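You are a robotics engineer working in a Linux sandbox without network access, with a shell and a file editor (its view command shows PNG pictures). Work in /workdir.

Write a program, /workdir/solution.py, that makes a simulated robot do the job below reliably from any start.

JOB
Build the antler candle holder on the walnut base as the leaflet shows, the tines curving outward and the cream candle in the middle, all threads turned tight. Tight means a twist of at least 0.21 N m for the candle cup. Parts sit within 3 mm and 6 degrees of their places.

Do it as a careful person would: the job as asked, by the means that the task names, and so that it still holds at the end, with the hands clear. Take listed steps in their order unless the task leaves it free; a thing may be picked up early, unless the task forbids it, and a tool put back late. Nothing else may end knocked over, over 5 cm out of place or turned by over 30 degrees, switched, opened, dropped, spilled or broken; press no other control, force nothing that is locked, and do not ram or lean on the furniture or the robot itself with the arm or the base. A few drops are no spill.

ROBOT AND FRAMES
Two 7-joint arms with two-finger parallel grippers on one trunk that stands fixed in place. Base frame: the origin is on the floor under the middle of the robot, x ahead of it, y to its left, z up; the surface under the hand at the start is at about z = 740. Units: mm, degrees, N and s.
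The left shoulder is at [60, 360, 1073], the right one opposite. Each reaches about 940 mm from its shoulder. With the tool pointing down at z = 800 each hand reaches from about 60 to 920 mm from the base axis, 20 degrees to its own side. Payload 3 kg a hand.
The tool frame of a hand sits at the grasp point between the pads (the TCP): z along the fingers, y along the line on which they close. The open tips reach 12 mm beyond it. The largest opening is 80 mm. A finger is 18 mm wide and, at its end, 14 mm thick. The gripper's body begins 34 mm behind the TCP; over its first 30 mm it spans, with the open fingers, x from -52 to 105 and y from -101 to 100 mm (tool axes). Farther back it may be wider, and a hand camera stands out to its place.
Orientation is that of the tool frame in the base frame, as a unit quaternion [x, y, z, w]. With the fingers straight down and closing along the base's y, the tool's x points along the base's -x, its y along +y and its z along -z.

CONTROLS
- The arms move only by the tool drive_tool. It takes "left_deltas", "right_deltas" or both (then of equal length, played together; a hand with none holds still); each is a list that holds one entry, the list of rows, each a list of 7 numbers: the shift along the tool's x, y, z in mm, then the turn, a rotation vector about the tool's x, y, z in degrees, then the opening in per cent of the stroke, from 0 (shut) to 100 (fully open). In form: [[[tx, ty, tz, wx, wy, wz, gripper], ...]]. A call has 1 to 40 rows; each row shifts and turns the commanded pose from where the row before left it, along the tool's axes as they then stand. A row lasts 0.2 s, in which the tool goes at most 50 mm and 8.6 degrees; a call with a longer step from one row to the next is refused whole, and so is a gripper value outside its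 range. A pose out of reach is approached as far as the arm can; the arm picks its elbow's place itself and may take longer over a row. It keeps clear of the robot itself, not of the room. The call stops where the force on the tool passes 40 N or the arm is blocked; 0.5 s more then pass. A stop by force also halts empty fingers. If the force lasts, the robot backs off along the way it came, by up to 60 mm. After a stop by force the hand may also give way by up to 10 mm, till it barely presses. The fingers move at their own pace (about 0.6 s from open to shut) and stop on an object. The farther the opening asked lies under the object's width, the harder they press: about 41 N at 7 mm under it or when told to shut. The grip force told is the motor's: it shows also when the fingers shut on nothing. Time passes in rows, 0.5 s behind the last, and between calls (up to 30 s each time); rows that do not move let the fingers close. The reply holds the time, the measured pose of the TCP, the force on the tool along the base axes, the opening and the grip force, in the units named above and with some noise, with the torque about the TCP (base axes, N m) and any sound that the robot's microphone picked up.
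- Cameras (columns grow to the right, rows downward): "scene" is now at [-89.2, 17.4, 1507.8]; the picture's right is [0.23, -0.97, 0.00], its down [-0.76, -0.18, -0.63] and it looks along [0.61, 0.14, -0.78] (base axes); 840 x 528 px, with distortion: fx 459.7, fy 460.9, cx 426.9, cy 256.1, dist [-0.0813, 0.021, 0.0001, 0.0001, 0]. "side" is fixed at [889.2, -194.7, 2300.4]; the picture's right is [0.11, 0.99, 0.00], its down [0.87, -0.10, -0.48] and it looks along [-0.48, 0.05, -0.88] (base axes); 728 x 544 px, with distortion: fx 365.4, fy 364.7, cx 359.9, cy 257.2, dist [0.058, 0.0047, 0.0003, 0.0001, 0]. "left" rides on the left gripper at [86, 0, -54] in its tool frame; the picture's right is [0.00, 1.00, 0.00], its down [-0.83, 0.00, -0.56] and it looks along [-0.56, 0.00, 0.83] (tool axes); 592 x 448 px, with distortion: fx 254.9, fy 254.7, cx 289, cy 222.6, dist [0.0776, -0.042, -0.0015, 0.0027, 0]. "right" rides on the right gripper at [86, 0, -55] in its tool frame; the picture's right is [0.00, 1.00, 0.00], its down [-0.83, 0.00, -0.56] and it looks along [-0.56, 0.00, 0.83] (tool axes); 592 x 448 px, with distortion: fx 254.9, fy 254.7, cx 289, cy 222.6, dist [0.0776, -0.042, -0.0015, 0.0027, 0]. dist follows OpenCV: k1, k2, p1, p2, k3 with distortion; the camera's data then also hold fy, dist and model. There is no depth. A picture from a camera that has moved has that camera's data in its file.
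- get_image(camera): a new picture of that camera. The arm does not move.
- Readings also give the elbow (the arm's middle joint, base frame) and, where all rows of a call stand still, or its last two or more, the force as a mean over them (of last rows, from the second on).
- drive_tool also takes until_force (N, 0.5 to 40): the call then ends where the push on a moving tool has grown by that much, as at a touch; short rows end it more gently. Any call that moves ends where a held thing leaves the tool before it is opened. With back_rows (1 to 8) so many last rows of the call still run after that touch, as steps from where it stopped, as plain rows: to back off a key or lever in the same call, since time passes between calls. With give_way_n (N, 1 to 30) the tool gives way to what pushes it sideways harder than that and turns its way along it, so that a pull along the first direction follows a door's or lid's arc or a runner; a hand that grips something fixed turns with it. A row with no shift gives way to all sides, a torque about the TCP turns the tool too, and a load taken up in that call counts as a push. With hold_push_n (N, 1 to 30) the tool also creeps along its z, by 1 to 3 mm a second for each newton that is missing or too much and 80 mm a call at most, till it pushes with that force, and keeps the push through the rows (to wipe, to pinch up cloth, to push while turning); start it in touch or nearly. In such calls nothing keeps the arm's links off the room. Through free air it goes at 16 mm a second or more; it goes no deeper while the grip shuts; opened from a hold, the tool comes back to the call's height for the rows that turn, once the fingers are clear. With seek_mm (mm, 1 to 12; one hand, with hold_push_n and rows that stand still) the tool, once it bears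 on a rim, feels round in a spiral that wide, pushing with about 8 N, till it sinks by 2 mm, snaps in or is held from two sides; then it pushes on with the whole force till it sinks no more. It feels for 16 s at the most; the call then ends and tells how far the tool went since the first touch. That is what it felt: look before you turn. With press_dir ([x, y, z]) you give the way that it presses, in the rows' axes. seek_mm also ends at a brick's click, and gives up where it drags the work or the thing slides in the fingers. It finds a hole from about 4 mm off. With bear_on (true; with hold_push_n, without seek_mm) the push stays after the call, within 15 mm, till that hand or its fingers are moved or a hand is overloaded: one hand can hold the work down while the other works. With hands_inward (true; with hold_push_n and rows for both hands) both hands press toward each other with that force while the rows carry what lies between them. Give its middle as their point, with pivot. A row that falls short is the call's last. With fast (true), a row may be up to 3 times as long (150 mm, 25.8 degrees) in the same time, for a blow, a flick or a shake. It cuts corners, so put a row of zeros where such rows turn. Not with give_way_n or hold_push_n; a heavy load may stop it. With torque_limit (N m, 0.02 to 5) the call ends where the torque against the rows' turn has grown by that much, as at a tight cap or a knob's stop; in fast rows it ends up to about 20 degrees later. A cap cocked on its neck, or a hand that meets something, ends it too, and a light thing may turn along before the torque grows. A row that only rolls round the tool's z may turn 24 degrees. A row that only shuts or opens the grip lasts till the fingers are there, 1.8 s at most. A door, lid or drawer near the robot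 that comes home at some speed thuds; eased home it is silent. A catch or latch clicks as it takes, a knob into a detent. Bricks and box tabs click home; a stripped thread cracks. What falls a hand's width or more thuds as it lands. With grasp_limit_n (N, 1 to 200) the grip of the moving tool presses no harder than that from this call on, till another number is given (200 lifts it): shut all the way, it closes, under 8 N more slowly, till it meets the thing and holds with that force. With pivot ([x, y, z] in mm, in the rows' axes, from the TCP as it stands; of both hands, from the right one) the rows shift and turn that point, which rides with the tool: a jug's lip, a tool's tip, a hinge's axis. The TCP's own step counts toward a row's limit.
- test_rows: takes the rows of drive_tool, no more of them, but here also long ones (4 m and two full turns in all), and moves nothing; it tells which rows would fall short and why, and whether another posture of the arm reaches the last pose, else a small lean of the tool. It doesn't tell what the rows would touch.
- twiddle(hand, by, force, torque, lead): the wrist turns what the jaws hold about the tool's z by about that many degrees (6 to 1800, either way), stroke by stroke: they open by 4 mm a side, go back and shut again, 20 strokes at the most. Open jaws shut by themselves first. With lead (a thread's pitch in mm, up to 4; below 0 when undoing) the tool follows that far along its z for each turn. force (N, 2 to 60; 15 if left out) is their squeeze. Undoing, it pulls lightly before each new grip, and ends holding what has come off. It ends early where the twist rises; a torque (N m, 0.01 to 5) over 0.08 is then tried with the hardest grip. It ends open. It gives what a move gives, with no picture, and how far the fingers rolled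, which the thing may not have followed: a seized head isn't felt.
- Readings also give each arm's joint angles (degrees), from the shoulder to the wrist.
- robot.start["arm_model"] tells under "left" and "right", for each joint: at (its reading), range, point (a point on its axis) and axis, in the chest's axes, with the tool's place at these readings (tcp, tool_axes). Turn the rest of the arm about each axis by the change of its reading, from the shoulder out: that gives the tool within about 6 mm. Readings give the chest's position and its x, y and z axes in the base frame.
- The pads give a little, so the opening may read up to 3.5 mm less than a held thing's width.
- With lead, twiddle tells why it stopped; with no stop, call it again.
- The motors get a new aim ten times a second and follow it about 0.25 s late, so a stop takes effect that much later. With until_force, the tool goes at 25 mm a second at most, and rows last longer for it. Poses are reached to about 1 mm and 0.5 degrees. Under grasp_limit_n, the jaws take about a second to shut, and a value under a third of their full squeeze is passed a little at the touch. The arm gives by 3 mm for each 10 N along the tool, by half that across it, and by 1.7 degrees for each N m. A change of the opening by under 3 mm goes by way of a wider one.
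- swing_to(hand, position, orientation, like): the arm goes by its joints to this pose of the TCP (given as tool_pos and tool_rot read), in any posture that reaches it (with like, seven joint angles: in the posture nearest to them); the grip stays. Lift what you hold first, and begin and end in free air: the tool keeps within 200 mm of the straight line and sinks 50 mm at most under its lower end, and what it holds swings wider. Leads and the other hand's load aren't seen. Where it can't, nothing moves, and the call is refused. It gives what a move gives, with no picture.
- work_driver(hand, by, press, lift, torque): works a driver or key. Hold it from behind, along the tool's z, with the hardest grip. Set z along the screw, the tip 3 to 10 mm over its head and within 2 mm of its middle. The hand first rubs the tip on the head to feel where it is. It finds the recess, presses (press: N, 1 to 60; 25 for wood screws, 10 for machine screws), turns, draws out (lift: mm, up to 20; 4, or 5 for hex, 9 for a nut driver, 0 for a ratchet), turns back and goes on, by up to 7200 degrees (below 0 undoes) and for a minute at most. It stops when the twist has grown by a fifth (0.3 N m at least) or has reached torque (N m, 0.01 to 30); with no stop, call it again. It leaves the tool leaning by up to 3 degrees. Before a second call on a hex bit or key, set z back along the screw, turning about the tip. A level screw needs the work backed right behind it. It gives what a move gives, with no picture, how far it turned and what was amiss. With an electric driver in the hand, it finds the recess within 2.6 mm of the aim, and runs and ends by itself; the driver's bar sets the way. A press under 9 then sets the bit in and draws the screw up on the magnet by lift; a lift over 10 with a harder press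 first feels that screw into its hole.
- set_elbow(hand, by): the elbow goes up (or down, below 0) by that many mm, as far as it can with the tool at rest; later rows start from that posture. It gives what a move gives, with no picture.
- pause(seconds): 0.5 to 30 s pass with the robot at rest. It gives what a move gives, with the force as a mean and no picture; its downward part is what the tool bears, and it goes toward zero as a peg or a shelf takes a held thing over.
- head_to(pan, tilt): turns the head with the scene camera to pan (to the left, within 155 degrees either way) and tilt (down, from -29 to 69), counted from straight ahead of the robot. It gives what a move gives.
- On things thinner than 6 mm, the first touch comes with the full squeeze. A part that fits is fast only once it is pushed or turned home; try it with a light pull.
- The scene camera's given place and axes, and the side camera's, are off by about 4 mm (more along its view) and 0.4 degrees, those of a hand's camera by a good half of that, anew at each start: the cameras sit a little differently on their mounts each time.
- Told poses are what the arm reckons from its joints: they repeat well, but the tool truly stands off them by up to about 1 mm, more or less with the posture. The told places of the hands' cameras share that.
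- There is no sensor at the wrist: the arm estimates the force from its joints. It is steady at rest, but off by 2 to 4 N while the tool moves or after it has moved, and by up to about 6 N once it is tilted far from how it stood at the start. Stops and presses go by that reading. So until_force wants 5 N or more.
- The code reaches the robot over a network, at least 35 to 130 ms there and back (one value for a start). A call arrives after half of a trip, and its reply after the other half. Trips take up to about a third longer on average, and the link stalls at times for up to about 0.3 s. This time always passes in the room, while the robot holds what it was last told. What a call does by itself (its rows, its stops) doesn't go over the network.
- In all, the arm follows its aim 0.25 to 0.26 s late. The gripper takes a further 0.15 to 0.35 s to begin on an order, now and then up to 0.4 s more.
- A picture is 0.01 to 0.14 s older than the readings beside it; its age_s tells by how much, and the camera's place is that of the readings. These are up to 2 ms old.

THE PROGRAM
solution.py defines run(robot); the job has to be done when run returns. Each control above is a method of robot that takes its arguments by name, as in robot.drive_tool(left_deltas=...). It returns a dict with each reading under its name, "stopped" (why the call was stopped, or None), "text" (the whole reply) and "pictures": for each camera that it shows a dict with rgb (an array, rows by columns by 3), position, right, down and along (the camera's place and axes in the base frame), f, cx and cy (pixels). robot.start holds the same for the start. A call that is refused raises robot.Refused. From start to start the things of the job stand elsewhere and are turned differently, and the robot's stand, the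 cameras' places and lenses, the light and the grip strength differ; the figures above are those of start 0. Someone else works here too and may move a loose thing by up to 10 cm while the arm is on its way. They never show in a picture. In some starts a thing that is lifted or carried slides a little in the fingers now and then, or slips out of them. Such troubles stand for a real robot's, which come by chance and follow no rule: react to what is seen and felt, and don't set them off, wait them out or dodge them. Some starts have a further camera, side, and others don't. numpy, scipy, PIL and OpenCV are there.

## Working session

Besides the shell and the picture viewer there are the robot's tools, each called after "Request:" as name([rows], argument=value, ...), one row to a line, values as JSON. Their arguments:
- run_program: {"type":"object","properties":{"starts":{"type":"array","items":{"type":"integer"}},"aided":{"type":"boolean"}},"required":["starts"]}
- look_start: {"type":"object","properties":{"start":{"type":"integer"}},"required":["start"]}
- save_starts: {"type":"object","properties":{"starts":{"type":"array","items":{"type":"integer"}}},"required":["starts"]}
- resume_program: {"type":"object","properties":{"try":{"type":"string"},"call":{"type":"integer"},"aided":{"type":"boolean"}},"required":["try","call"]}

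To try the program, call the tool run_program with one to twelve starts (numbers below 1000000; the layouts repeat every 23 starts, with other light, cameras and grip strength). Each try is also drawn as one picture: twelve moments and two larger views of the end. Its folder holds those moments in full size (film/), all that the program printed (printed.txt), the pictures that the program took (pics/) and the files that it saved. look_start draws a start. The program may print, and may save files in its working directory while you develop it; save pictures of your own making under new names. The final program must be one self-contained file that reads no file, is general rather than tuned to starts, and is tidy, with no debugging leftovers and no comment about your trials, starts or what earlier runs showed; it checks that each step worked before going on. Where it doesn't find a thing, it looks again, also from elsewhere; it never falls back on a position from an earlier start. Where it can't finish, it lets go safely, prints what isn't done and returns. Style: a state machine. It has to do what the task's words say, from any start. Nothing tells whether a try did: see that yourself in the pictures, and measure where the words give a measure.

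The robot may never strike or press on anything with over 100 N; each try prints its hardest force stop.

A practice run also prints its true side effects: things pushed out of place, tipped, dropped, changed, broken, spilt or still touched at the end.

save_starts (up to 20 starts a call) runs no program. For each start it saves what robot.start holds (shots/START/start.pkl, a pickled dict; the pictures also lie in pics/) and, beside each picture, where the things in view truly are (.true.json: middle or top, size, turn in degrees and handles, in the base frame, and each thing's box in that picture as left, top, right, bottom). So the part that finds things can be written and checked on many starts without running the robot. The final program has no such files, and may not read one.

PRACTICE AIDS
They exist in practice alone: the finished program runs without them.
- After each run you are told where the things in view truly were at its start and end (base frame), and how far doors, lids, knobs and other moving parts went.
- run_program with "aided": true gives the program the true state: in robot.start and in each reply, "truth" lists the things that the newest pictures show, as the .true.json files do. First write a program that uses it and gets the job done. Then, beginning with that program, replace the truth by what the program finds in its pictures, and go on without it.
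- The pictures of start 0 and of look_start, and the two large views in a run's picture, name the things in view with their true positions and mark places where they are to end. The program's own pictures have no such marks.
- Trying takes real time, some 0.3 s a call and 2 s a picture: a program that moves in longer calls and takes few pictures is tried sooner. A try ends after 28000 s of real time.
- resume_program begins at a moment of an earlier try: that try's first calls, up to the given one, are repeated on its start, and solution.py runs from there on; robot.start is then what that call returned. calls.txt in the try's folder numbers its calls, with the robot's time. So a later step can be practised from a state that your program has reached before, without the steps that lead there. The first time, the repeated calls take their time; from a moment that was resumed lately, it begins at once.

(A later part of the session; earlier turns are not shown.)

```bash
cd /workdir; cat dev/src/c_vision.py
```

```text
# ----------------------------------------------------------------------------- pictures

CAMERA_MOUNT = np.array([[0, -0.8267, -0.5627, 85.65], [1, 0, 0, 0],
                         [0, -0.5627, 0.8267, -54.7], [0, 0, 0, 1]])
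FINGER = [np.vstack([box((-9, 9), (0, 14.2), (-7, 8.4)), box((-4, 4), (0, 14.2), (12,))]),
          np.vstack([box((-9, 9), (8, 15.5), (-7,)), box((-9, 9), (17, 26.5), (-23,))]),
          box((-10, 10), (12, 26.5), (-34, -23))]
PALM = box((-18, 18), (-100, 100), (-40, -35))
# Edges of a finger that its camera sees: two ends and the way to the brighter side.
FINGER_EDGES = [((9, 9.2, -5), (9, 9.2, 1), Y), ((9, 9.2, 1), (9, 9.2, 6.5), Y),
                ((9, 14.2, -5), (9, 14.2, 6.5), -Y),
                ((9, 1, 8.9), (9, 7.5, 8.9), Z), ((-9, 1.5, -5.7), (-9, 7, -5.7), -Z)]
# Ranges of log(R/G) and log(B/G), counted from the colour of the table.
COLOURS = {"table": ((-0.2, 0.07), (-0.25, 0.1)), "bone": ((0.1, 0.32), (-0.48, 0.13)),
           "cream": ((0.1, 0.26), (-0.2, 0.1)), "wood": ((0.24, 0.6), (-0.42, 0.12)),
           "brass": ((0.12, 2.0), (-4, -0.45)), "red": ((0.6, 4), (-0.42, 0.5))}
EDGE_WEIGHTS = np.array([3.0, 1.0, 0.7])


class View:
    """A picture without lens distortion, with its camera's pose (x right, y down, z ahead)."""

    def __init__(self, picture):
        self.pose = np.eye(4)
        self.pose[:3] = np.stack([picture[k] for k in ("right", "down", "along", "position")], 1)
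        self.lens = np.array([[picture["f"], 0, picture["cx"]],
                              [0, picture.get("fy", picture["f"]), picture["cy"]], [0, 0, 1.0]])
        rgb = np.asarray(picture["rgb"], np.float32)
        maps = cv2.initUndistortRectifyMap(self.lens, np.array(picture.get("dist", [0.0] * 5)),
                                           None, self.lens, rgb.shape[1::-1], cv2.CV_32FC1)
        self.rgb = cv2.remap(rgb, *maps, cv2.INTER_CUBIC, borderMode=cv2.BORDER_REPLICATE)
        self.open = cv2.remap(np.ones(rgb.shape[:2], np.uint8), *maps, cv2.INTER_NEAREST)
        red, green, blue = np.log(cv2.GaussianBlur(self.rgb, (0, 0), 0.7).clip(0) + 4).T
        self.tone = np.ascontiguousarray(np.array([red - green, blue - green, green]).T)
        self.colours = {}
        self.tool = self.opening = None

    def project(self, points):
        seen = apply(inv(self.pose), points)
        return (seen / np.maximum(seen[..., 2:], 1.0)) @ self.lens[:2].T

    @staticmethod
    def read(image, pixels):
        """The image's values at any array of pixels; nought outside it."""
        flat = np.clip(pixels, -99, 9999).reshape(-1, 2).astype(np.float32)
        rows = np.pad(flat, ((0, 512 - len(flat) % 512), (0, 0))).reshape(-1, 512, 2)
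        values = cv2.remap(image, rows, None, cv2.INTER_LINEAR).reshape(-1, *image.shape[2:])
        return values[:len(flat)].reshape(pixels.shape[:-1] + image.shape[2:])

    def colour(self, name):
        """How well each pixel matches a colour, from 0 to 1."""
        if name not in self.colours:
            (a0, a1), (b0, b1) = COLOURS[name]
            a, b = self.tone[..., 0], self.tone[..., 1]
            inside = np.minimum.reduce([a - a0, a1 - a, (b - b0) / 2, (b1 - b) / 2])
            self.colours[name] = np.clip(0.5 + inside / 0.06, 0, 1)
        return self.colours[name]

    def bare_table(self):
        """The mask of the open table, without the patches that are seen through hollow things."""
        untinted = cv2.GaussianBlur(self.tone[..., 0] + self.tone[..., 1] / 2, (0, 0), 1.0) < 0.095
        labels, _ = ndimage.label((self.colour("table") * self.open > 0.6) & untinted)
        return ((labels > 0) & (np.bincount(labels.ravel())[labels] > 1800)).astype(np.uint8)

    def shows_table(self, points):
        return self.read(self.bare_table, self.project(points)) > 0

    def open_past(self, pieces):
        """The mask of the pixels that these convex bodies do not cover."""
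        covered = np.zeros_like(self.open)
        for corners in pieces:
            hull = cv2.convexHull(np.clip(self.project(corners), -9999, 9999).astype(np.float32))
            cv2.fillConvexPoly(covered, np.round(hull).astype(np.int32), 1)
        return self.open & ~cv2.dilate(covered, np.ones((5, 5), np.uint8))

    def open_to(self, point, things):
        """The mask of the pixels not covered by those things that are nearer than a point."""
        eye = origin(self.pose)
        return self.open_past([piece for thing in things
                               if norm(thing.heart - point) < 200 + thing.kind.radius
                               for piece in thing.pieces_before(point, eye)])


def hand_pieces(opening):
    return [PALM] + [(piece + opening / 2 * Y) * (1, side, 1) for piece in FINGER for side in (1, -1)]


def mount_error(views, opening):
    """How far a hand's camera sits off its nominal mount, judged by where it sees the fingers."""
    view, light = views[0], np.mean([v.rgb.mean(2) for v in views], 0)
    light = cv2.GaussianBlur(np.sqrt(light.clip(0)), (0, 0), 0.7)
    points, brighter = [], []
    for (a, b, way), side in itertools.product(FINGER_EDGES, (1, -1)):
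        points.extend((np.linspace(a, b, 6) + opening / 2 * Y) * (1, side, 1))
        brighter.extend([way * (1, side, 1)] * 6)
    tool = view.pose @ inv(CAMERA_MOUNT)
    best = np.zeros(3)
    for step, count, across in ((0.8, 12, 0.9), (0.25, 6, 0.5), (0.06, 6, 0.5)):
        tries = best + box(*[step * np.arange(-count, count + 1)] * 3)
        bright, dark = (view.read(light, view.project(apply(
            tool, np.add(points, np.multiply(brighter, s)) - tries[:, None]))) for s in (across, -across))
        best = tries[np.argmax((bright - dark).mean(1))]
    return best


# ----------------------------------------------------------------------------- fitting

def outline(thing, view, step=2.5):
    """Points on a thing's silhouette: yields (colour, points, outward normals in the picture)."""
    hulls = []
    for (colour, _), corners in zip(thing.kind.pieces, thing.pieces):
        pixels = view.project(corners)
        order = cv2.convexHull(pixels.astype(np.float32), returnPoints=False).ravel()
        order = np.r_[order, order[0]]
        sides = np.diff(pixels[order], axis=0)
        normals = unit(sides)[:, ::-1] * (1, -1)
        hulls.append((colour, corners[order], np.r_[0, np.cumsum(norm(sides, axis=1))], normals,
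                      np.sum(normals * pixels[order[1:]], 1)))
    for colour, corners, way, normals, _ in hulls:
        count = int(np.clip(way[-1] / step, 4, 150))
        at = np.interp((np.arange(count) + 0.5) / count * way[-1], way, np.arange(len(way)))
        side = np.minimum(at.astype(int), len(normals) - 1)
        points = corners[side] + (at - side)[:, None] * (corners[side + 1] - corners[side])
        beyond = view.project(points) + 0.7 * normals[side]
        free = np.all([(beyond @ n.T > d).any(1) for c, _, _, n, d in hulls if c == colour], 0)
        free &= (points - origin(thing.pose)) @ thing.axis > thing.sunk
        yield colour, points[free], normals[side][free]


def mark_lines(thing, view):
    """Points on the marks that face the camera, in the form that outline gives."""
    for centre, radius in thing.kind.marks:
        if unit(origin(view.pose) - apply(thing.pose, centre)) @ thing.axis > 0.25:
            points = apply(thing.pose, ring(radius, 0) + centre)
            pixels = view.project(points)
            along = unit(np.roll(pixels, -1, 0) - np.roll(pixels, 1, 0))
            yield "mark", points, along[:, ::-1] * (-1, 1)


def find_edges(thing, view, mask, reach):
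    """For each visible point of the model's lines, how far off the edge is in the picture.

    Returns the points, their normals, the offsets in pixels, how clear each edge is (0 to 1) and
    which of the points are on marks.
    """
    steps = np.arange(-reach - 2, reach + 2.01, 0.5)
    at = steps[4:-4]
    found = []
    for colour, points, normals in itertools.chain(outline(thing, view), mark_lines(thing, view)):
        line = view.project(points)[:, None] + steps[:, None] * normals[:, None]
        seen = view.read(mask, line[:, abs(steps) <= 1.5]).all(1)
        line = line[seen]
        tone = view.read(view.tone, line)
        change = tone[:, 6:-2] - tone[:, 2:-6]
        if colour == "mark":
            light = np.exp(tone[..., 2] + tone[..., 0])
            strength = 2 * (light[:, 6:-2] - light[:, 2:-6]).clip(0) / light.mean(1, keepdims=True)
        else:
            match = view.read(view.colour(colour), line)
            strength = (norm(change * EDGE_WEIGHTS, axis=2) * (0.2 + 0.8 * match[:, :-8])
                        * (1 - 0.75 * match[:, 8:]))
        peak = np.argmax(strength * (1 - 0.4 * (at / reach) ** 2), 1)
        top = strength[np.arange(len(peak)), peak]
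        crest = (strength - 0.6 * top[:, None]).clip(0) * (abs(at - at[peak, None]) < 1.6) + 1e-9
        found.append((points[seen], normals[seen], crest @ at / crest.sum(1), np.minimum(top / 0.3, 1),
                      np.full(len(top), colour == "mark")))
    return [np.concatenate(column) for column in zip(*found)]


def fit(thing, views, leeway, others=(), frame=None, reach=5.0, slack=1.5):
    """Moves a thing till its lines lie on the edges in the views; returns the share that do.

    leeway is how far it may plausibly be off along and about the axes of frame (the base's axes
    at its heart if left out). Views after the first may each be off by slack pixels or so.
    """
    frame = shift(thing.heart) if frame is None else frame
    rest = inv(frame) @ thing.pose
    masks = [view.open_to(thing.heart, [o for o in others if o is not thing]) for view in views]
    stiffness = 1 / np.maximum(np.r_[leeway, 0, 0, [slack] * (2 * len(views) - 2)], 1e-3) ** 2
    moved = np.zeros(len(stiffness))
    for span in (reach, reach, max(3.0, reach // 2), 3.0, 2.0, 2.0, 2.0):
        system, pull = np.diag(stiffness), -stiffness * moved
        agreed, marks = [], []
        centre = origin(frame) + frame[:3, :3] @ moved[:3]
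        for i, (view, mask) in enumerate(zip(views, masks)):
            slip = slice(6 + 2 * i, 8 + 2 * i)
            view.lens[:2, 2] += moved[slip]
            points, normals, offsets, clear, on_mark = find_edges(thing, view, mask, span)
            view.lens[:2, 2] -= moved[slip]
            pixels = view.project(points)
            slope = np.stack([np.sum((view.project(points + 0.1 * axis) - pixels) * normals, 1)
                              for axis in frame[:3, :3].T], 1) * 10
            rows = np.zeros((len(points), len(moved)))
            rows[:, :3], rows[:, slip] = slope, normals
            rows[:, 3:6] = np.radians(np.cross((points - centre) @ frame[:3, :3], slope))
            weight = clear / (1 + (offsets / (0.4 * span)) ** 2) ** 2
            system += rows.T * weight @ rows
            pull += rows.T @ (weight * offsets)
            agreed.extend((abs(offsets) < np.maximum(1.0, 0.7 * norm(slope, axis=1))) * clear)
            marks.extend(on_mark)
        moved += np.linalg.solve(system, pull)
        thing.pose = frame @ shift(moved[:3]) @ turn(moved[3:6]) @ rest
    share = sum(agreed) / max(len(agreed), 20)
    return min(share, np.mean(agreed, where=marks) + 0.2) if sum(marks) >= 20 else share


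def best_fit(guesses, *arguments, **options):
    """Fits several guesses of a thing, the likeliest first; returns the best (agreement, thing)."""
    return max(((fit(thing, *arguments, **options) - 0.02 * rank, thing) for rank, thing in enumerate(guesses)),
               key=lambda pair: pair[0])


def likeness(thing, views, masks, offsets=np.zeros((1, 3))):
    """For each offset, how well the colours bear out a thing's silhouette and how much is in view."""
    total = count = shown = 0
    for view, mask in zip(views, masks):
        lines = [line[1:] for line in outline(thing, view, 4.0) if line[0] == thing.kind.colour]
        points, normals = (np.concatenate(column) for column in zip(*lines))
        slide = view.project(thing.heart + offsets) - view.project(thing.heart)
        pixels = view.project(points) + slide[:, None]
        scale = view.lens[0, 0] / apply(inv(view.pose), thing.heart)[2]
        margin = normals * max(2.0, 2.5 * scale, 0.05 * (thing.kind.radius - 30) * scale)
        inner, outer = pixels - margin, pixels + 1.4 * margin
        own, table = view.colour(thing.kind.colour), view.colour("table")
        seen = view.read(mask, inner) * view.read(mask, outer)
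        score = view.read(own, inner) * (1 - 0.8 * view.read(own, outer)) - view.read(table, inner)
        total, count, shown = total + (seen * score).sum(1), count + seen.sum(1), max(shown, len(points))
    return total / np.maximum(count, 0.5 * shown + 1), count / (shown + 1)


def locate(thing, views, leeway, others, radius=9.0):
    """Finds a thing again near where it was; returns the confidence, from 0 to 1."""
    masks = [view.open_to(thing.heart, others) for view in views]
    steps = np.arange(-radius, radius + 0.1, 1.5)
    offsets = box(steps, steps, (0,))
    scores, _ = likeness(thing, views, masks, offsets)
    thing.pose = shift(offsets[np.argmax(scores - 0.01 * norm(offsets, axis=1))]) @ thing.pose
    return (fit(thing, views, leeway, others) + likeness(thing, views, masks)[0][0]) / 2


def best_views(point, views, others, count=4):
    """The nearest views in which a point is not hidden."""
    showing = (view for view in sorted(views, key=lambda v: norm(origin(v.pose) - point))
               if view.read(view.open, view.project(point))
               and view.read(view.open_to(point, others), view.project(point)))
    return list(itertools.islice(showing, count))


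def search(rests, views, places, allowed, others, leeway):
    """Looks for a part in any of its resting poses at the allowed places of a grid.

    Returns (confidence, thing) for each likely spot, the best first.
    """
    kind = rests[0].kind
    hearts = places * (1, 1, 0) + rests[0].heart[2] * Z
    seen, own, table = np.sum([[view.read(view.open * share, pixels) for share in
                                (np.float32(1), view.colour(kind.colour), view.colour("table"))]
                               for view in views for pixels in [view.project(hearts)]], 0)
    seeds = allowed & (own > 0.4 * seen) & (table < 0.25 * seen)
    if kind.colour == "wood":
        seeds = (ndimage.uniform_filter(seeds * 1.0, 33) > 0.4) & ndimage.minimum_filter(table < 0.4 * seen, 27)
    labels, count = ndimage.label(ndimage.uniform_filter(seeds * 1.0, 3) > 0.7)
    found = []
    for label in range(1, count + 1):
        spots = hearts[labels == label]
        centre = spots[np.argmin(norm(spots - spots.mean(0), axis=1))]
        near = best_views(centre, views, others)
        if len(spots) < 3 or not near:
            continue
        masks = [view.open_to(centre, others) for view in near]
        offsets = spots - centre
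        if len(spots) > 400:
            offsets = np.unique(np.round(offsets / 6), axis=0) * 6
        guesses = []
        for rest in rests:
            thing = rest.moved(shift(centre * (1, 1, 0)))
            scores, _ = likeness(thing, near[:3], masks, offsets)
            guesses.append((scores.max(), thing.moved(shift(offsets[scores.argmax()]))))
        guesses.sort(key=lambda guess: -guess[0])
        for score, thing in guesses[:8 if kind is TINE else 2]:
            if score > max(0.2, 0.6 * guesses[0][0]):
                edges = fit(thing, near, leeway, others)
                found.append(((edges + likeness(thing, near, masks)[0][0]) / 2, thing))
    return sorted(found, key=lambda find: -find[0])
```

```bash
cd /workdir; cat dev/src/d_arm.py
```

```text
# ----------------------------------------------------------------------------- the arms

OPEN = 80.0
UPPER_ARM, FOREARM, FOREARM_KINK = 326.6, 392.8, 12.1
WRIST_BACK, WRIST_ASIDE = 207.0, 88.0
LONGEST_STRETCH, ELBOW_ROOM = 715.0, 190.0
LIMB_RADII = np.array([48, 50, 50, 52, 55, 60, 50, 70])
# Boxes round the hand in the tool frame. A finger's are counted from its pad.
BODY_BOXES = np.array([[(-21, -88, -70), (21, 88, -34)], [(-16, -100, -70), (16, 100, -41)],
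                       [(-32, -102, -105), (32, 102, -70)], [(-52, -18, -82), (-21, 18, -46)],
                       [(70, -14, -83), (95, 14, -46)], [(95, -14, -83), (109, 14, -60)],
                       [(21, -8, -95), (70, 8, -62)], [(0, -75, -150), (75, 75, -105)],
                       [(-45, -45, -160), (45, 45, -105)]], float)
FINGER_BOXES = np.array([[(-9, 0, -7), (9, 14, 8.5)], [(-4, 0, 8.5), (4, 14, 12)],
                         [(-9, 8, -15), (9, 21, -7)], [(-10, 12, -34), (10, 26.5, -15)]], float)


class Setback(Exception):
    """A step did not go as planned."""


def hand_boxes(opening):
    finger = FINGER_BOXES + opening / 2 * Y
    return np.vstack([finger, np.sort(finger * (1, -1, 1), 1), BODY_BOXES])


@functools.cache
def hand_corners(opening):
    return np.vstack([box(*corners.T) for corners in hand_boxes(opening)])


def gap_to(boxes, pose, points, most=20.0):
    """The distance from boxes that ride on a pose to the nearest of the points, up to most."""
    own = apply(inv(pose), points)
    own = own[own[:, 2] < boxes[:, 1, 2].max() + most]
    own = own[((own > boxes[:, 0].min(0) - most) & (own < boxes[:, 1].max(0) + most)).all(1)]
    for low, high in boxes:
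        near = own[own[:, 2] < high[2] + most]
        most = norm(near - near.clip(low, high), axis=1).min(initial=most)
    return most


@functools.cache
def hand_cloud(opening):
    return np.vstack([skin(box(*corners.T), 8.0) for corners in hand_boxes(opening)])


BALL = unit(skin(box(*[(-1, 1)] * 3), 0.5))


def table_tone(views):
    """The colour of the table: the greenest one that is common in these views."""
    places = grid(np.arange(300, 800, 8.0), np.arange(-300, 500, 8.0), TABLE)
    tones = np.vstack([view.read(view.tone, pixels)[view.read(view.open, pixels) > 0, :2]
                       for view in views for pixels in [view.project(places)]])
    tone = np.median(tones[tones[:, 0] <= np.percentile(tones[:, 0], 30)], 0)
    for _ in range(5):
        tone = np.median(tones[norm(tones - tone, axis=1) < 0.08], 0)
    return tone


def drive(rows, **options):
    """Plays rows, given for each arm, together; returns why the robot stopped early, if it did."""
    length = max(map(len, rows.values()))
    rows = {arm: own + [arm.row()] * (length - len(own)) for arm, own in rows.items()}
    for first in range(0, length, 40):
        deltas = {arm.name + "_deltas": [own[first:first + 40]] for arm, own in rows.items()}
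        reading = next(iter(rows)).robot.drive_tool(**deltas, **options)
        for arm in rows:
            arm.reading = reading
        if reading["stopped"]:
            return reading["stopped"]
    return None


def go_together(paths):
    """Takes each arm through its list of poses in free air."""
    stopped = drive({arm: arm.rows_through(path) for arm, path in paths.items()})
    arrived = [arm.note_arrival(path[-1]) for arm, path in paths.items()]
    for arm in paths:
        arm.check_hold()
    if stopped or not all(arrived):
        raise Setback(stopped or "an arm fell short of its goal")


class Arm:
    """One arm with its gripper and its camera."""

    def __init__(self, robot, name):
        self.robot, self.name, self.reading = robot, name, robot.start
        self.model = model = robot.start["arm_model"][name]
        self.chest = shift(robot.start["chest position"])
        self.shoulder = apply(self.chest, model["point"][1])
        self.roll_sign = np.sign(np.dot(model["axis"][6], model["tool_axes"][2]))
        self.roll_range = np.sort(self.roll_sign * np.array(model["range"][6]))
        self.aim = self.pose
        self.opening = OPEN
        self.held = None
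        self.held_width = 0.0
        self.camera_offsets = []
        self.mount, self.table_tone = CAMERA_MOUNT, np.zeros(2)

    @property
    def pose(self):
        pose = shift(self.reading[self.name + "_tool_pos"])
        pose[:3, :3] = Rotation.from_quat(self.reading[self.name + "_tool_rot"]).as_matrix()
        return pose

    @property
    def width(self):
        return self.reading[self.name + "_gripper_width"]

    @property
    def joints(self):
        return np.array(self.reading[self.name + "_joint angles"])

    @property
    def roll(self):
        return self.roll_sign * self.joints[6]

    @property
    def load(self):
        """The held part in the base frame; held has it in the tool frame."""
        return self.held.moved(self.pose)

    def forward(self, joints):
        """The tool's pose and the places of the elbow and the wrist at some joint angles."""
        model, motion, places = self.model, self.chest, []
        for change, point, axis in zip(joints - model["at"], model["point"], np.array(model["axis"])):
            places.append(apply(motion, point))
            motion = motion @ about(point, turn(change * axis))
        tool = shift(model["tcp"])
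        tool[:3, :3] = np.transpose(model["tool_axes"])
        return motion @ tool, places[3], places[4]

    def joints_for(self, pose, elbow_limit, from_here=False):
        """Joint angles for a pose: near the present ones, or with the elbow up and right of a limit."""
        _, bend, roll, limbs = self.posture(pose)
        low, high = np.transpose(self.model["range"])
        pan = heading(limbs[4] - self.shoulder) * self.model["axis"][0][2]
        seed = self.joints if from_here else [pan, 30, 0, 100, 0, bend, self.roll_sign * roll]

        def misses(joints):
            tool, elbow, wrist = self.forward(joints)
            unwanted = joints - seed if from_here else np.r_[
                joints[2], wrist - limbs[4], 10 * max(0, elbow[1] - elbow_limit),
                10 * (joints - joints.clip(low + 12, high - 12))]
            return np.r_[((tool - pose)[:3] * (200, 200, 200, 1)).ravel(), 0.01 * unwanted]

        return least_squares(misses, seed, ftol=1e-4).x

    def posture(self, pose):
        """Estimates the arm's stretch, its wrist's bend and roll, and the centres of LIMB_RADII."""
        axis, ahead = pose[:3, 2], unit(origin(pose) - self.shoulder)
        leftward = unit(np.cross(Z, ahead))
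        upward, inward = np.cross(axis, leftward), -np.sign(self.shoulder[1])
        knuckle = origin(pose) - WRIST_BACK * axis
        for _ in range(3):
            rise = ahead @ upward
            aside = ahead + (np.hypot(rise, 0.38) - rise) * upward + 0.11 * inward * leftward
            aside = unit(aside - (aside @ axis) * axis)
            wrist = knuckle - WRIST_ASIDE * aside
            stretch, out = norm(wrist - self.shoulder), unit(wrist - self.shoulder)
            cosine = (stretch ** 2 + FOREARM ** 2 - UPPER_ARM ** 2) / (2 * stretch * FOREARM)
            dip = np.arccos(min(cosine, 1)) + np.radians(FOREARM_KINK)
            ahead = np.cos(dip) * out - np.sin(dip) * unit(Z - out[2] * out)
        roll, middle = -heading(-aside @ pose[:3, :3]), self.roll_range.mean()
        plate = wrist + 75 * inward * np.cross(aside, axis)
        limbs = np.array([knuckle + 40 * axis, knuckle, knuckle - 38 * axis, (wrist + knuckle) / 2,
                          wrist, plate, plate - 100 * ahead, wrist - 220 * ahead])
        return stretch, heading((ahead @ axis, ahead @ aside)), middle + wrap(roll - middle), limbs

    def strain(self, pose):
        """How awkward a pose is for the arm: nought if easy, infinite if out of reach."""
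        stretch, bend, roll, _ = self.posture(pose)
        spare_roll = min(roll - self.roll_range[0], self.roll_range[1] - roll)
        if not (220 < stretch < LONGEST_STRETCH and 0 < bend < 150 and spare_roll > 18):
            return np.inf
        return 0.15 * max(0, stretch - 665) + 0.02 * max(0, 32 - bend) ** 2 + 0.15 * max(0, 45 - spare_roll)

    def between(self, start, goal, step=45.0, step_angle=8.3):
        """Poses that ease from one to the other, rolling the way round that the wrist allows."""
        way = origin(goal) - origin(start)
        swing = tip_over(start[:3, 2], goal[:3, 2])
        change = self.posture(goal)[2] - self.posture(start)[2]
        roll = change + wrap(turn_of(inv(swing @ start) @ goal)[2] - change)
        rows = max(norm(way) / step, np.hypot(roll, norm(turn_of(swing))) / step_angle)
        count = int(np.ceil(rows)) + (3 if rows > 0.1 else 1)
        from_end = np.minimum(np.arange(count), np.arange(count)[::-1]) + 0.5
        pace = np.sin(np.minimum(from_end / 3, 1) * np.pi / 2) ** 2
        return [shift(s * way) @ about(origin(start), turn(s * turn_of(swing))) @ start @ turn(s * roll * Z)
                for s in np.cumsum(pace) / pace.sum()]

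    def row(self, step=np.eye(4)):
        return [float(v) for v in (*origin(step), *turn_of(step), 100 * self.opening / OPEN)]

    def rows_through(self, path):
        poses = [self.aim]
        for goal in path:
            poses += self.between(poses[-1], goal)
        return [self.row(inv(a) @ b) for a, b in zip(poses, poses[1:])]

    def note_arrival(self, goal):
        """Keeps track of the commanded pose; tells whether the tool got to the goal."""
        miss = inv(goal) @ self.pose
        off = max(norm(origin(miss)), 1.5 * norm(turn_of(miss)))
        share = 1.0 if off > 1.8 else 0.3
        self.aim = goal @ shift(share * origin(miss)) @ turn(share * turn_of(miss))
        return off < 6

    def check_hold(self):
        if self.held and self.width < 0.5 * self.held_width:
            name, self.held = self.held.kind.name, None
            raise Setback(f"the {name} slipped out of the fingers")

    def go(self, *path):
        go_together({self: path})

    def swing(self, goal, joints):
        """Goes to a pose by the joints, ending in a given posture; failing that, along the same way by rows."""
        try:
            self.reading = self.robot.swing_to(
                hand=self.name, position=origin(goal).tolist(), like=joints.tolist(),
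                orientation=Rotation.from_matrix(goal[:3, :3]).as_quat().tolist())
        except self.robot.Refused:
            self.go(*[self.forward(between)[0] for between in np.linspace(self.joints, joints, 5)[1:-1]], goal)
            return
        arrived = self.note_arrival(goal)
        self.check_hold()
        if self.reading["stopped"] or not arrived:
            raise Setback(self.reading["stopped"] or "an arm fell short of its goal")

    def settle(self, goal):
        """Goes to a pose and then takes out what is left of the error."""
        self.go(goal)
        miss = origin(goal) - origin(self.pose)
        if norm(miss[:2]) > 0.45:
            self.go(shift(0.6 * miss) @ self.aim)

    def feel(self, way, force=7.0, pace=4.0):
        """Moves slowly along a vector till it meets something; returns how far it fell short."""
        count = int(np.ceil(norm(way) / pace))
        step = shift(way @ self.aim[:3, :3] / count)
        touched = drive({self: [self.row(step)] * count}, until_force=force)
        gone = (origin(self.pose) - origin(self.aim)) @ unit(way)
        self.aim = shift(gone * unit(way) if touched else way) @ self.aim
        self.check_hold()
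        return norm(way) - gone

    def press(self, force):
        """Pushes along the tool with a force, which stays on after it."""
        drive({self: [self.row()] * 3}, hold_push_n=force)
        self.aim = self.pose

    def roll_by(self, degrees, lead=0.0, pace=24.0, **options):
        """Rolls about the tool's axis, going along it by lead for each full turn."""
        count = int(np.ceil(abs(degrees) / pace))
        step = shift(lead * degrees / 360 / count * Z) @ turn(0.9999 * degrees / count * Z)
        stopped = drive({self: [self.row(step)] * count}, **options)
        self.aim = self.pose
        return stopped

    def tighten(self, torque):
        """Grips hard, bears down, turns on slowly and lets go; tells whether the twist got this high."""
        opening = self.opening
        self.jaws(0.0, grasp_limit_n=200)
        self.press(6.0)
        stopped = self.roll_by(16, pace=1.0, torque_limit=torque)
        self.jaws(opening)
        return "torque" in (stopped or "")

    def jaws(self, opening, **options):
        self.opening = opening
        drive({self: [self.row()]}, **options)

    def grip(self, thing, width):
        """Shuts the jaws on a thing of some width and checks that they stopped on it."""
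        wide = self.opening
        self.jaws(0.0, grasp_limit_n=200)
        if not 0.7 * width - 2 < self.width < wide - 2:
            raise Setback(f"the jaws shut to {self.width:.0f} mm, not on the {thing.kind.name}")
        self.held, self.held_width = Thing(thing.kind, inv(self.pose) @ thing.pose), width

    def let_go(self, opening):
        self.held = None
        self.jaws(opening)

    def snapshot(self):
        """A picture of the hand's camera, with the pose of the tool that it was taken at."""
        view = View(self.robot.get_image(camera=self.name)["pictures"][self.name])
        tool = view.pose @ inv(CAMERA_MOUNT)
        self.camera_offsets.append(origin(tool) - origin(self.pose))
        view.tool = shift(-np.median(self.camera_offsets, 0)) @ tool
        view.opening = self.width
        return view

    def calibrate(self, snapshots):
        """Learns where the camera sits and how it sees the table from snapshots with open jaws."""
        self.mount = shift(mount_error(snapshots, OPEN)) @ CAMERA_MOUNT
        self.table_tone = table_tone(snapshots)

    def develop(self, view):
        """Applies the calibration to a snapshot and masks the fingers."""
        view.pose = view.tool @ self.mount
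        view.tone[..., :2] -= self.table_tone
        pieces = hand_pieces(view.opening)
        if self.held:
            pieces = [np.maximum(piece, (2, -np.inf, -np.inf)) for piece in pieces]
        view.open = view.open_past([apply(view.tool, piece) for piece in pieces])
        return view

    def look(self):
        return self.develop(self.snapshot())


class Obstacles:
    """What one arm has to keep clear of: points, the table and the walls at its left and back."""

    def __init__(self, arm, points, back, side):
        self.arm, self.points, self.walls = arm, points, np.array([back, side])
        self.tree = cKDTree(points, balanced_tree=False)
        self.elbow_limit = side - ELBOW_ROOM

    def gap(self, pose, opening, carrying=False):
        """The room left round the hand and forearm at a pose, up to 20 mm."""
        corners = apply(pose, hand_corners(round(opening)))
        if corners[:, 2].min() < TABLE + 0.9 or corners[-8 * len(BODY_BOXES):, 2].min() < TABLE + 3:
            return 0.0
        limbs = self.arm.posture(pose)[3]
        limb_room = np.minimum((self.walls - limbs[:, :2]).min(1),
                               self.tree.query(limbs, distance_upper_bound=95)[0])
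        gap = min((self.walls - corners[:, :2]).min(), (limb_room - LIMB_RADII).min(), 20.0)
        if gap <= 0:
            return 0.0
        boxes = hand_boxes(opening)
        if carrying and self.arm.held:
            cloud = self.arm.held.cloud
            boxes = np.vstack([boxes, [[cloud.min(0), cloud.max(0)]]])
            corners = np.vstack([corners, apply(pose, cloud)])
        near = self.points
        for axis in (2, 1, 0):
            low, high = corners[:, axis].min() - gap, corners[:, axis].max() + gap
            near = near[(near[:, axis] > low) & (near[:, axis] < high)]
        return gap_to(boxes, pose, near, gap)

    def cost(self, stations):
        """The cost of passing through stations, each a pose and an opening; infinite if it can't."""
        strain, gap = 0.0, 12.0
        for pose, opening in stations:
            strain = max(strain, self.arm.strain(pose))
            if strain == np.inf or (gap := min(gap, self.gap(pose, opening))) < 1.5:
                return np.inf
        return strain + 0.12 * (12 - gap) ** 2

    def straight_is_free(self, start, goal, room):
        poses = self.arm.between(start, goal, 25.0, 12.0)[1:-1]
        return all(self.gap(pose, self.arm.opening, True) >= room for pose in poses)

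    def swing_is_free(self, start, goal):
        """Whether the arm can go from some joint angles straight to others."""
        arm = self.arm
        way = [arm.forward(joints) for joints in np.linspace(start, goal, int(norm(goal - start) / 6) + 4)]
        widest = max(self.elbow_limit + 25, way[0][1][1] + 1)
        lowest = min(way[0][0][2, 3], way[-1][0][2, 3]) - 40
        return all(elbow[1] < widest and tool[2, 3] > lowest and self.gap(tool, arm.opening, True) >= 16
                   for tool, elbow, _ in way)

    def route(self, goal):
        """The lowest free way to a goal: straight out to one pose, by the joints to another, straight in.

        Returns the two poses and the joint angles at the second.
        """
        arm, start = self.arm, self.arm.aim
        backs = [0 * X, -70 * Y, -80 * X, -120 * Y, -110 * X - 70 * Y, -170 * X, -200 * X - 110 * Y]

        def doors(pose, height):
            room = min(12.0, self.gap(pose, arm.opening, True) - 1)
            tries = (shift(back + max(0, height - pose[2, 3]) * Z) @ pose for back in backs)
            free = (door for door in tries if self.gap(door, arm.opening, True) >= 18
                    and arm.posture(door)[0] < LONGEST_STRETCH and self.straight_is_free(pose, door, room))
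            return [(door, arm.joints_for(door, self.elbow_limit, pose is start)) for door in itertools.islice(free, 4)]

        level = max(start[2, 3], goal[2, 3])
        for height in (TABLE, *(level + np.array([-60, 0, 30, 60, 100, 140, 190, 250]))):
            for (out, first), (into, last) in itertools.product(doors(start, height), doors(goal, height)):
                if self.swing_is_free(first, last):
                    return out, into, last
        raise Setback(f"the {arm.name} arm has no free way")


def cheapest(options, extra, patience=80):
    """Of (cost, option) pairs, one that costs little with extra(option) added, and that cost."""
    best, least = None, np.inf
    for cost, option in sorted(options, key=lambda pair: pair[0]):
        patience -= best is not None
        if cost + 1 >= least or (patience < 0 and cost + 6 >= least):
            break
        total = cost + extra(option)
        if total < least:
            best, least = option, total
    return best, least
```

```bash
cd /workdir; cat dev/src/e_world.py dev/src/f_plan.py
```

```text
# ----------------------------------------------------------------------------- the table

KIT = {BASE: 1, RACK: 1, RED: 2, CREAM: 1, PAN: 3, CUP: 3, SLEEVE: 3, CROWN: 1, TINE: 4}
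CELL = 2.5
WALL_GAP = 12.0
LEAFLET_LEAN, LEAFLET_HEIGHT = 155.0, 270.0
CANDLE_DEPTH = 21.0
UPRIGHT = np.eye(4)
ON_ITS_SIDE, ON_ITS_BACK = (98.5, -98.5), (0, 35, -35)
FLAT_LEEWAY, FREE_LEEWAY = (4, 4, 0.1, 0, 0, 8), (6, 6, 8, 25, 25, 15)


def usual_rests(kind):
    """The ways a part is mostly found: (poses, leeway, the kind it is on or None for the table)."""
    rack_top, yaws = TABLE + RACK.height, range(0, 360, 15)
    if kind is TINE:
        yield [rest for roll in ON_ITS_SIDE for rest in laid(TINE, tine_lying(roll), yaws)], FLAT_LEEWAY, None
        yield laid(TINE, UPRIGHT, yaws, rack_top - PEG_LENGTH, 0), FLAT_LEEWAY, RACK
        return
    if kind in (RED, CREAM):
        yield laid(kind, UPRIGHT, [0], rack_top - CANDLE_DEPTH, CANDLE_DEPTH), FLAT_LEEWAY, RACK
    yield laid(kind, UPRIGHT, range(0, 180, 4) if kind in (BASE, RACK) else [0]), FLAT_LEEWAY, None


def fallen_rests(kind):
    """The usual ways, and those in which a part lies on the table after a fall."""
    yield from usual_rests(kind)
    if kind is TINE:
        yield [rest for roll in ON_ITS_BACK for rest in laid(TINE, tine_lying(roll), range(0, 360, 15))], FLAT_LEEWAY, None
    if kind in (SLEEVE, CUP, RED, CREAM):
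        yield laid(kind, turn(90 * X), range(0, 360, 15)), FLAT_LEEWAY, None
    if kind in (CROWN, PAN, CUP):
        yield laid(kind, turn(180 * X), [0]), FLAT_LEEWAY, None


def odd_rests(kind):
    """All ways, with those in which a part leans on something or lies on it."""
    yield from fallen_rests(kind)
    if kind is TINE:
        tilts = [turn(pitch * X) @ tine_lying(roll) for pitch in (-45, -20, 0, 20, 45) for roll in ON_ITS_SIDE]
    else:
        tilts = [turn(pitch * X) for pitch in ((0, 30, 60) if kind in (PAN, CROWN) else (0, 65, 90, 115))]
    rests = [rest for tilt in tilts for rest in laid(kind, tilt, range(0, 360, 20))]
    for height in (8, 22, 36, 50):
        yield [rest.moved(shift((TABLE + height - rest.heart[2]) * Z)) for rest in rests], FREE_LEEWAY, None


def leaflet(front, back, sides):
    """A leaflet on its stand, as a wedge."""
    corners = np.vstack([box((front, back), sides, (0, 8)),
                         box((front + LEAFLET_LEAN, back), sides, (LEAFLET_HEIGHT,))])
    return Thing(Kind("leaflet", [("paper", corners)], corners.mean(0), spacing=7.0), shift(TABLE * Z))


def height_cloud(places, heights):
    """Points on the top and the flanks of a height map."""
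    lowest_beside = ndimage.minimum_filter(heights, 3)
    layers = [places[heights > 0] + np.outer(heights[heights > 0], Z)]
    for level in np.arange(6, heights.max(), 8.0):
        layers.append(places[(heights > level + 6) & (lowest_beside < level - 5)] + level * Z)
    return np.vstack(layers)


class World:
    """What is known of the table and of everything on it."""

    def __init__(self):
        self.standing = []
        self.built = []
        self.leaflets = []
        self.clutter = np.zeros((0, 3))
        self.places = self.green = self.usable = None
        self.back = self.edge = 0.0
        self.lengthwise = Y

    def of_kind(self, kind):
        return [thing for thing in self.standing if thing.kind is kind]

    @property
    def base(self):
        if not self.of_kind(BASE):
            raise Setback("the base is not to be seen")
        return self.of_kind(BASE)[0]

    @property
    def things(self):
        """Everything in the base frame; built holds the mounted parts in the walnut base's."""
        mounted = [part.moved(base.pose) for base in self.of_kind(BASE) for part in self.built]
        return self.standing + mounted + self.leaflets

    def besides(self, thing):
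        return [other for other in self.things if other is not thing]

    def missing(self, kind):
        return KIT[kind] - sum(thing.kind is kind for thing in self.standing + self.built)

    def chart(self, views):
        """Finds the table's limits and the leaflets that lean at its back."""
        places = grid(np.arange(220, 1180, CELL), np.arange(-620, 900, CELL), TABLE)
        green = np.any([view.shows_table(places) for view in views], 0)
        x, y = places[..., 0], places[..., 1]
        self.edge = y[0, green[x[:, 0] < 800].mean(0) > 0.25].max()
        near, self.back = x[green.sum(1) > 30, 0][[0, -1]]
        on_table = (x > near) & (x < self.back - 10) & (y < self.edge + WALL_GAP)
        self.places, self.green, self.usable = places, green, on_table
        broad = cv2.morphologyEx((~green & (y < self.edge)).astype(np.uint8), cv2.MORPH_OPEN,
                                 np.ones((61, 61), np.uint8)) > 0
        fronts = np.where(broad | (x > self.back - 80), 0, x).max(0)
        labels, count = ndimage.label(fronts < self.back - 120)
        self.leaflets = [leaflet(np.percentile(fronts[span], 70) - 5, self.back, y[0, span][[0, -1]] + (-4, 4))
                         for span in (labels == label for label in range(1, count + 1))]

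    def footprint(self, things, margin):
        """The cells of the table under these things and within a margin of them."""
        under = np.zeros(self.green.shape, np.uint8)
        for piece in (piece for thing in things for piece in thing.pieces):
            cells = np.round((piece - self.places[0, 0])[:, 1::-1] / CELL).astype(np.int32)
            cv2.fillConvexPoly(under, cv2.convexHull(cells), 1)
        return cv2.distanceTransform(1 - under, cv2.DIST_L2, 3) <= margin / CELL

    def forget_moved(self, views):
        """Drops the things that the views show to be gone from their places."""
        gone = []
        for thing in self.standing:
            others = self.besides(thing)
            near = [view for view in best_views(thing.heart, views, others)
                    if norm(origin(view.pose) - thing.heart) < 2 * (view.pose[2, 3] - TABLE)]
            if near:
                score, shown = likeness(thing, near, [view.open_to(thing.heart, others) for view in near],
                                        box((-3, 0, 3), (-3, 0, 3), (0,)))
                if shown.min() > 0.5 and score.max() < 0.2:
                    gone.append(thing)
        self.standing = [thing for thing in self.standing if thing not in gone]

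    def suspects(self, kind, views, ways, near=None):
        """Where the views may show a part that is not known yet: (confidence, thing), the best first."""
        found = []
        for rests, leeway, support in ways(kind):
            allowed = self.footprint(self.of_kind(support), 0) if support else self.usable
            bearers = (BASE, RACK) if leeway is FREE_LEEWAY else (support,)
            allowed = allowed & ~self.footprint([t for t in self.things if t.kind not in bearers], 0)
            if near is not None:
                allowed &= norm((self.places - near)[..., :2], axis=2) < 70
            found += [(confidence - 0.08 * (leeway is FREE_LEEWAY), thing) for confidence, thing
                      in search(rests, views, self.places, allowed, self.things, leeway)]
        return sorted(found, key=lambda find: -find[0])

    def is_new(self, thing):
        return all(thing.overlap(other) < 0.45 for other in self.things)

    def find_missing(self, views, ways, kinds=KIT, near=None):
        """Searches the views for the parts of the kit whose place is not known."""
        for kind in (kind for kind in kinds if self.missing(kind)):
            for confidence, thing in self.suspects(kind, views, ways, near):
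                if confidence > 0.62 and self.missing(kind) and self.is_new(thing):
                    if kind is BASE:
                        thing.pose = thing.pose @ turn(180 * (thing.pose[:3, 0] @ self.lengthwise < 0) * Z)
                        self.lengthwise = thing.pose[:3, 0]
                    self.standing.append(thing)

    def map_clutter(self, views):
        """Takes whatever else hides the table for an obstacle, as tall as the views allow."""
        strange = self.usable & ~self.green & ~self.footprint(self.things, 8)
        strange = ndimage.binary_opening(ndimage.binary_fill_holes(strange), iterations=2)
        pieces = [piece for thing in self.things if thing not in self.leaflets for piece in thing.pieces]
        known = [view.open - view.open_past(pieces) for view in views]
        heights = np.zeros(strange.shape)
        labels, count = ndimage.label(strange)
        breadth = 2 * CELL * ndimage.distance_transform_edt(strange)
        for blob in (labels == label for label in range(1, count + 1)):
            column, height = self.places[blob], 0.0
            while len(column) and height < 3 * breadth[blob].max() and breadth[blob].max() < 90:
                height += 10
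                for view, mask in zip(views, known):
                    raised = column + height * Z
                    column = column[~view.shows_table(raised) & (view.read(mask, view.project(raised)) == 0)]
            heights[ndimage.binary_dilation(blob, iterations=2)] = height + 10 if height else LEAFLET_HEIGHT
        self.clutter = height_cloud(self.places[::3, ::3], heights[::3, ::3])

    def cloud(self, without=None):
        return np.vstack([self.clutter] + [thing.cloud for thing in self.besides(without)])

    def free_spots(self, room):
        """Places on the open table that have this much room all round, and the room they have."""
        spots = self.places[::8, ::8]
        spots = spots[ndimage.binary_erosion(self.usable[::8, ::8], iterations=4)]
        distance = cKDTree(self.cloud()[:, :2]).query(spots[:, :2])[0]
        return list(zip(spots[distance > room], distance[distance > room]))


# ----------------------------------------------------------------------------- planning

LOOK_BACK = 55.0
TIP_CLEARANCE, PAN_FLOOR = 1.5, 4.0
LEANS = (0, 15, -15, 30, -28, 45, -42, 58)
GRIP_HEIGHTS = {CROWN: [17], SLEEVE: [25], PAN: [10], CUP: [26], RED: [60], CREAM: [60],
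                TINE: [11, 24, 38, 52, -9]}
MOST_SKEW = {CROWN: 15, SLEEVE: 26, PAN: 3, CUP: 16, RED: 7, CREAM: 7, TINE: 72}
TAKE_HEIGHT, MOST_LEAN = 50.0, 58.0


@dataclass(eq=False)
class Seat:
    """Where a part ends, in the walnut base's frame, and how far it slides in to get there."""

    kind: Kind
    pose: np.ndarray
    depth: float


def leaflet_steps():
    """The leaflet's steps in order. Within a step the middle comes last, as it stands highest."""
    def on_studs(kinds, height, depth):
        return [Seat(kind, shift(stud + (height - STUDS[0, 2]) * Z), depth) for kind, stud in zip(kinds, STUDS)]

    return ([Seat(CROWN, shift(40 * Z), 73)] + on_studs([SLEEVE] * 3, 40, 47)
            + on_studs([PAN] * 3, 74, 13) + on_studs([CUP] * 3, 76.5, 10.5)
            + [Seat(TINE, shift(hole) @ turn(90 * np.sign(hole[1]) * Z), PEG_LENGTH) for hole in HOLES]
            + on_studs([RED, RED, CREAM], 90.5, 18))


@dataclass(eq=False)
class Grasp:
    """A way to take a thing.

    hold is the tool's pose in the thing's frame, width what the jaws will read, play how much
    wider than needed they come, and short how far the TCP stays off the thing's axis.
    """

    thing: Thing
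    hold: np.ndarray
    width: float
    play: float = 16.0
    short: tuple = (0.0, 0.0, 0.0)

    @property
    def back(self):
        """The way from the grasp to the pose that the hand looks and comes from."""
        _, across, ahead = (self.thing.pose @ self.hold)[:3, :3].T
        return LOOK_BACK * unit(Z - across[2] * across - 0.5 * ahead)

    def opening(self):
        own = apply(inv(self.hold), self.thing.kind.cloud) + self.short
        back = self.back @ (self.thing.pose @ self.hold)[:3, :3]
        own = np.vstack([own - share * back for share in (0, 0.1, 0.2)])
        between = own[(abs(own[:, 0]) < 11) & (own[:, 2] < 12)]
        return max(self.width, 2 * abs(between[:, 1]).max(initial=0)) + self.play

    @property
    def pose(self):
        """The tool's pose, raised as far as the fingertips need to clear the table."""
        pose = self.thing.pose @ self.hold @ shift(np.negative(self.short))
        tips = apply(pose, hand_corners(round(self.opening))[:16 * len(FINGER_BOXES)])
        return shift(max(0, TABLE + TIP_CLEARANCE - tips[:, 2].min()) * Z) @ pose

    @property
    def stations(self):
        pose, back = self.pose, self.back
        return [(shift(share * back) @ pose, self.opening) for share in (0, 1, 0.3, 0.6)]

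    def squared(self, tool):
        """The thing as it will lie once the jaws of a tool at this pose have lined it up."""
        middle, across = origin(self.thing.pose @ self.hold), tool[:3, 1]
        axis = self.thing.axis
        if self.thing.kind is TINE:
            axis = (self.thing.pose @ tine_section(origin(self.hold)[2])[0])[:3, 2]
        return self.thing.moved(shift((origin(tool) - middle) @ across * across)
                                @ about(middle, tip_over(axis, axis - axis @ across * across)))

    @property
    def flaw(self):
        """The cost of a thing that lies off the pads' middle; infinite if it can't be gripped."""
        pose = self.pose
        x, y, z = origin(inv(pose) @ self.thing.pose @ self.hold)
        if (abs(x) > 7 or abs(y) > 3 or z > 9 or self.opening > OPEN
                or gap_to(BODY_BOXES, pose, self.thing.cloud, 2.0) < 2):
            return np.inf
        cost = 0.6 * max(0, abs(x) - 3) + 0.8 * max(0, z - 5)
        if self.thing.kind is TINE:
            ends = apply(inv(pose) @ self.thing.pose, TINE.corners)[:, 0]
            return cost if min(ends.max(), -ends.min()) > 20 * abs(self.hold[2, 1]) - 2 else np.inf
        return cost + 0.5 * max(0, angle(self.hold[:3, 2], -Z) - MOST_LEAN)


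@dataclass(eq=False)
class Drag(Grasp):
    """A way to slide a thing over the table with the shut fingertips, through some offsets."""

    offsets: tuple = ()
    opening = flaw = 0.0

    @property
    def stations(self):
        pose = self.pose
        return super().stations + [(shift(offset) @ pose, 0.0) for offset in
                                   (*along(self.offsets), self.offsets[-1] + self.back)]


def along(offsets, step=15.0):
    """Points on the way from nought through some offsets."""
    return np.vstack([np.linspace(a, b, int(norm(b - a) / step) + 2)[1:]
                      for a, b in zip((np.zeros(3), *offsets), offsets)])


def sections(thing, heights=None):
    """Yields (cost, pose, width) for the cross-sections at which a thing may be gripped."""
    for rank, height in enumerate(heights or GRIP_HEIGHTS[thing.kind]):
        section, radius = tine_section(height) if thing.kind is TINE else (shift(height * Z), thing.kind.width / 2)
        yield 0.4 * rank ** 2, thing.pose @ section, 2 * radius


def plain_grasps(thing, heights=None, leans=LEANS):
    """Yields (cost, grasp) for the ways to close level jaws squarely across a thing's axis."""
    for cost, section, width in sections(thing, heights):
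        axis = section[:3, 2]
        for yaw in range(0, 360, 15) if abs(axis[2]) > 0.99 else heading(axis) + np.array([0, 180]):
            for lean, play in itertools.product(leans, (16, 8)):
                pose = shift(origin(section)) @ turn(yaw * Z) @ DOWN @ turn(lean * Y)
                yield cost + 0.1 * abs(lean) + (16 - play) / 4, Grasp(thing, inv(thing.pose) @ pose, width, play)


@functools.cache
def slanted_tools():
    """Orientations of the tool of any yaw that lean and tilt sideways as well."""
    shares = (np.arange(2500)[:, None] * (0.819173, 0.671044, 0.549700)) % 1
    return [turn(360 * a * Z) @ DOWN @ turn((60 * b - 30) * X) @ turn((108 * c - 45) * Y) for a, b, c in shares]


def cramped_grasps(thing):
    """Yields (cost, grasp) for grasps with the jaws askew or just the fingertips, for tight spots."""
    shorts = itertools.cycle([(0, 0, 0), (0, 0, 6), (4, 0, 3), (-4, 0, 3), (0, 0, 3)])
    for cost, section, width in sections(thing):
        place = inv(thing.pose) @ shift(origin(section))
        for tool, short in zip(slanted_tools(), shorts):
            skew = np.degrees(np.arcsin(min(1, abs(tool[:3, 1] @ section[:3, 2]))))
            if skew < MOST_SKEW[thing.kind]:
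                yield (cost + 3 + 10 * (1 + tool[2, 2]) + 14 * (skew / MOST_SKEW[thing.kind]) ** 2,
                       Grasp(thing, place @ tool, width, 7, short))


def drags(pan, offsets):
    """Yields (cost, drag) for the ways to pull a pan with the fingertips inside its rim."""
    for tool in slanted_tools():
        tips = apply(tool, np.vstack([FINGER[0], FINGER[0] * (1, -1, 1)]))
        tips -= tips[:, 2].min() * Z
        low = tips[tips[:, 2] < pan.kind.height - 3]
        for ahead in (14, 10, 5, 0):
            place = ahead * unit(offsets[-1]) - tips[tips[:, 2] < 2].mean(0) * (1, 1, 0)
            if (norm((low + place)[:, :2], axis=1) < 18 + 0.5 * low[:, 2]).all():
                height = PAN_FLOOR - (apply(tool, FINGER[0][0]) - tips[0])[2]
                pose = shift(origin(pan.pose) + place + height * Z) @ tool
                yield 10 * (1 + tool[2, 2]), Drag(pan, inv(pan.pose) @ pose, 0, offsets=offsets)
                break


def tine_takes(tine):
    """Yields (cost, grasp) for the ways to take a tine from its tip, so that its peg is free."""
    section, radius = tine_section(TAKE_HEIGHT)
    for slant, spin in itertools.product((26, 16, 6), (0, 180)):
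        hold = shift(origin(section)) @ turn(slant * Y) @ turn(spin * Z) @ DOWN
        yield 0.1 * (26 - slant), Grasp(tine, hold, 2 * radius + 1, 14)


def mounting_grasps(thing):
    """The grasps with which a thing can go straight to its seat."""
    if thing.axis[2] < 0.9:
        return []
    return tine_takes(thing) if thing.kind is TINE else plain_grasps(thing, leans=[0])


def offering_grasps(thing):
    """The grasps with which a lying tine can be held out to the other hand, tip first."""
    if thing.kind is not TINE or abs(thing.axis[2]) > 0.4:
        return []
    return [(cost, grasp) for cost, grasp in plain_grasps(thing, GRIP_HEIGHTS[TINE][:1], [0])
            if grasp.pose[:3, 0] @ thing.axis < 0]


def resting_poses(held):
    """Yields (cost, thing) for the ways to leave a held part over the origin, nearly as it rests."""
    x, _, z = held.axis
    best = wrap(2 * heading((x, z))) / 2 if held.kind is TINE else heading((-z, x))
    for lean in {np.clip(best, -most, most) for most in (80, 60, 45, 30)}:
        for rest in laid(held.kind, DOWN @ turn(lean * Y) @ held.pose, range(0, 360, 30)):
            body = apply(rest.pose @ inv(held.pose), hand_corners(0)[-8 * len(BODY_BOXES):])
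            lift = max(0, TABLE + 7 - body[:, 2].min())
            yield 0.4 * abs(best - lean) + lift, rest.moved(shift(lift * Z))


def mounting_poses(seat, base, held):
    """Yields (cost, pose) for the tool's poses that put a held part in its seat."""
    for yaw in [0] if held.kind is TINE else range(0, 360, 15):
        pose = base.pose @ seat.pose @ turn(yaw * Z) @ inv(held.pose)
        yield 3 * abs(pose[:3, 0] @ base.pose[:3, 0]), pose


def drop_height(seat, held):
    """How far over its seat a part has to be let go, lest the stud meet the palm."""
    return max(0.0, seat.depth - origin(held.pose)[2] - 29)


def mounting_stations(seat, held, pose, opening):
    return [(shift(height * Z) @ pose, opening) for height in (drop_height(seat, held), seat.depth + 25)]


def overhead(x, y, yaw=0.0, height=370.0):
    """The tool's pose that puts the hand's camera over a place, looking steeply down."""
    tool = turn(yaw * Z) @ turn(15 * Y) @ DOWN
    return shift((x, y, TABLE + height) - apply(tool, origin(CAMERA_MOUNT))) @ tool


def facing(point, distance, yaw, lean):
    """The tool's pose from which the hand's camera looks straight at a point."""
    tool = turn(yaw * Z) @ DOWN @ turn(lean * Y)
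    return shift(point - apply(tool @ CAMERA_MOUNT, distance * Z)) @ tool
```

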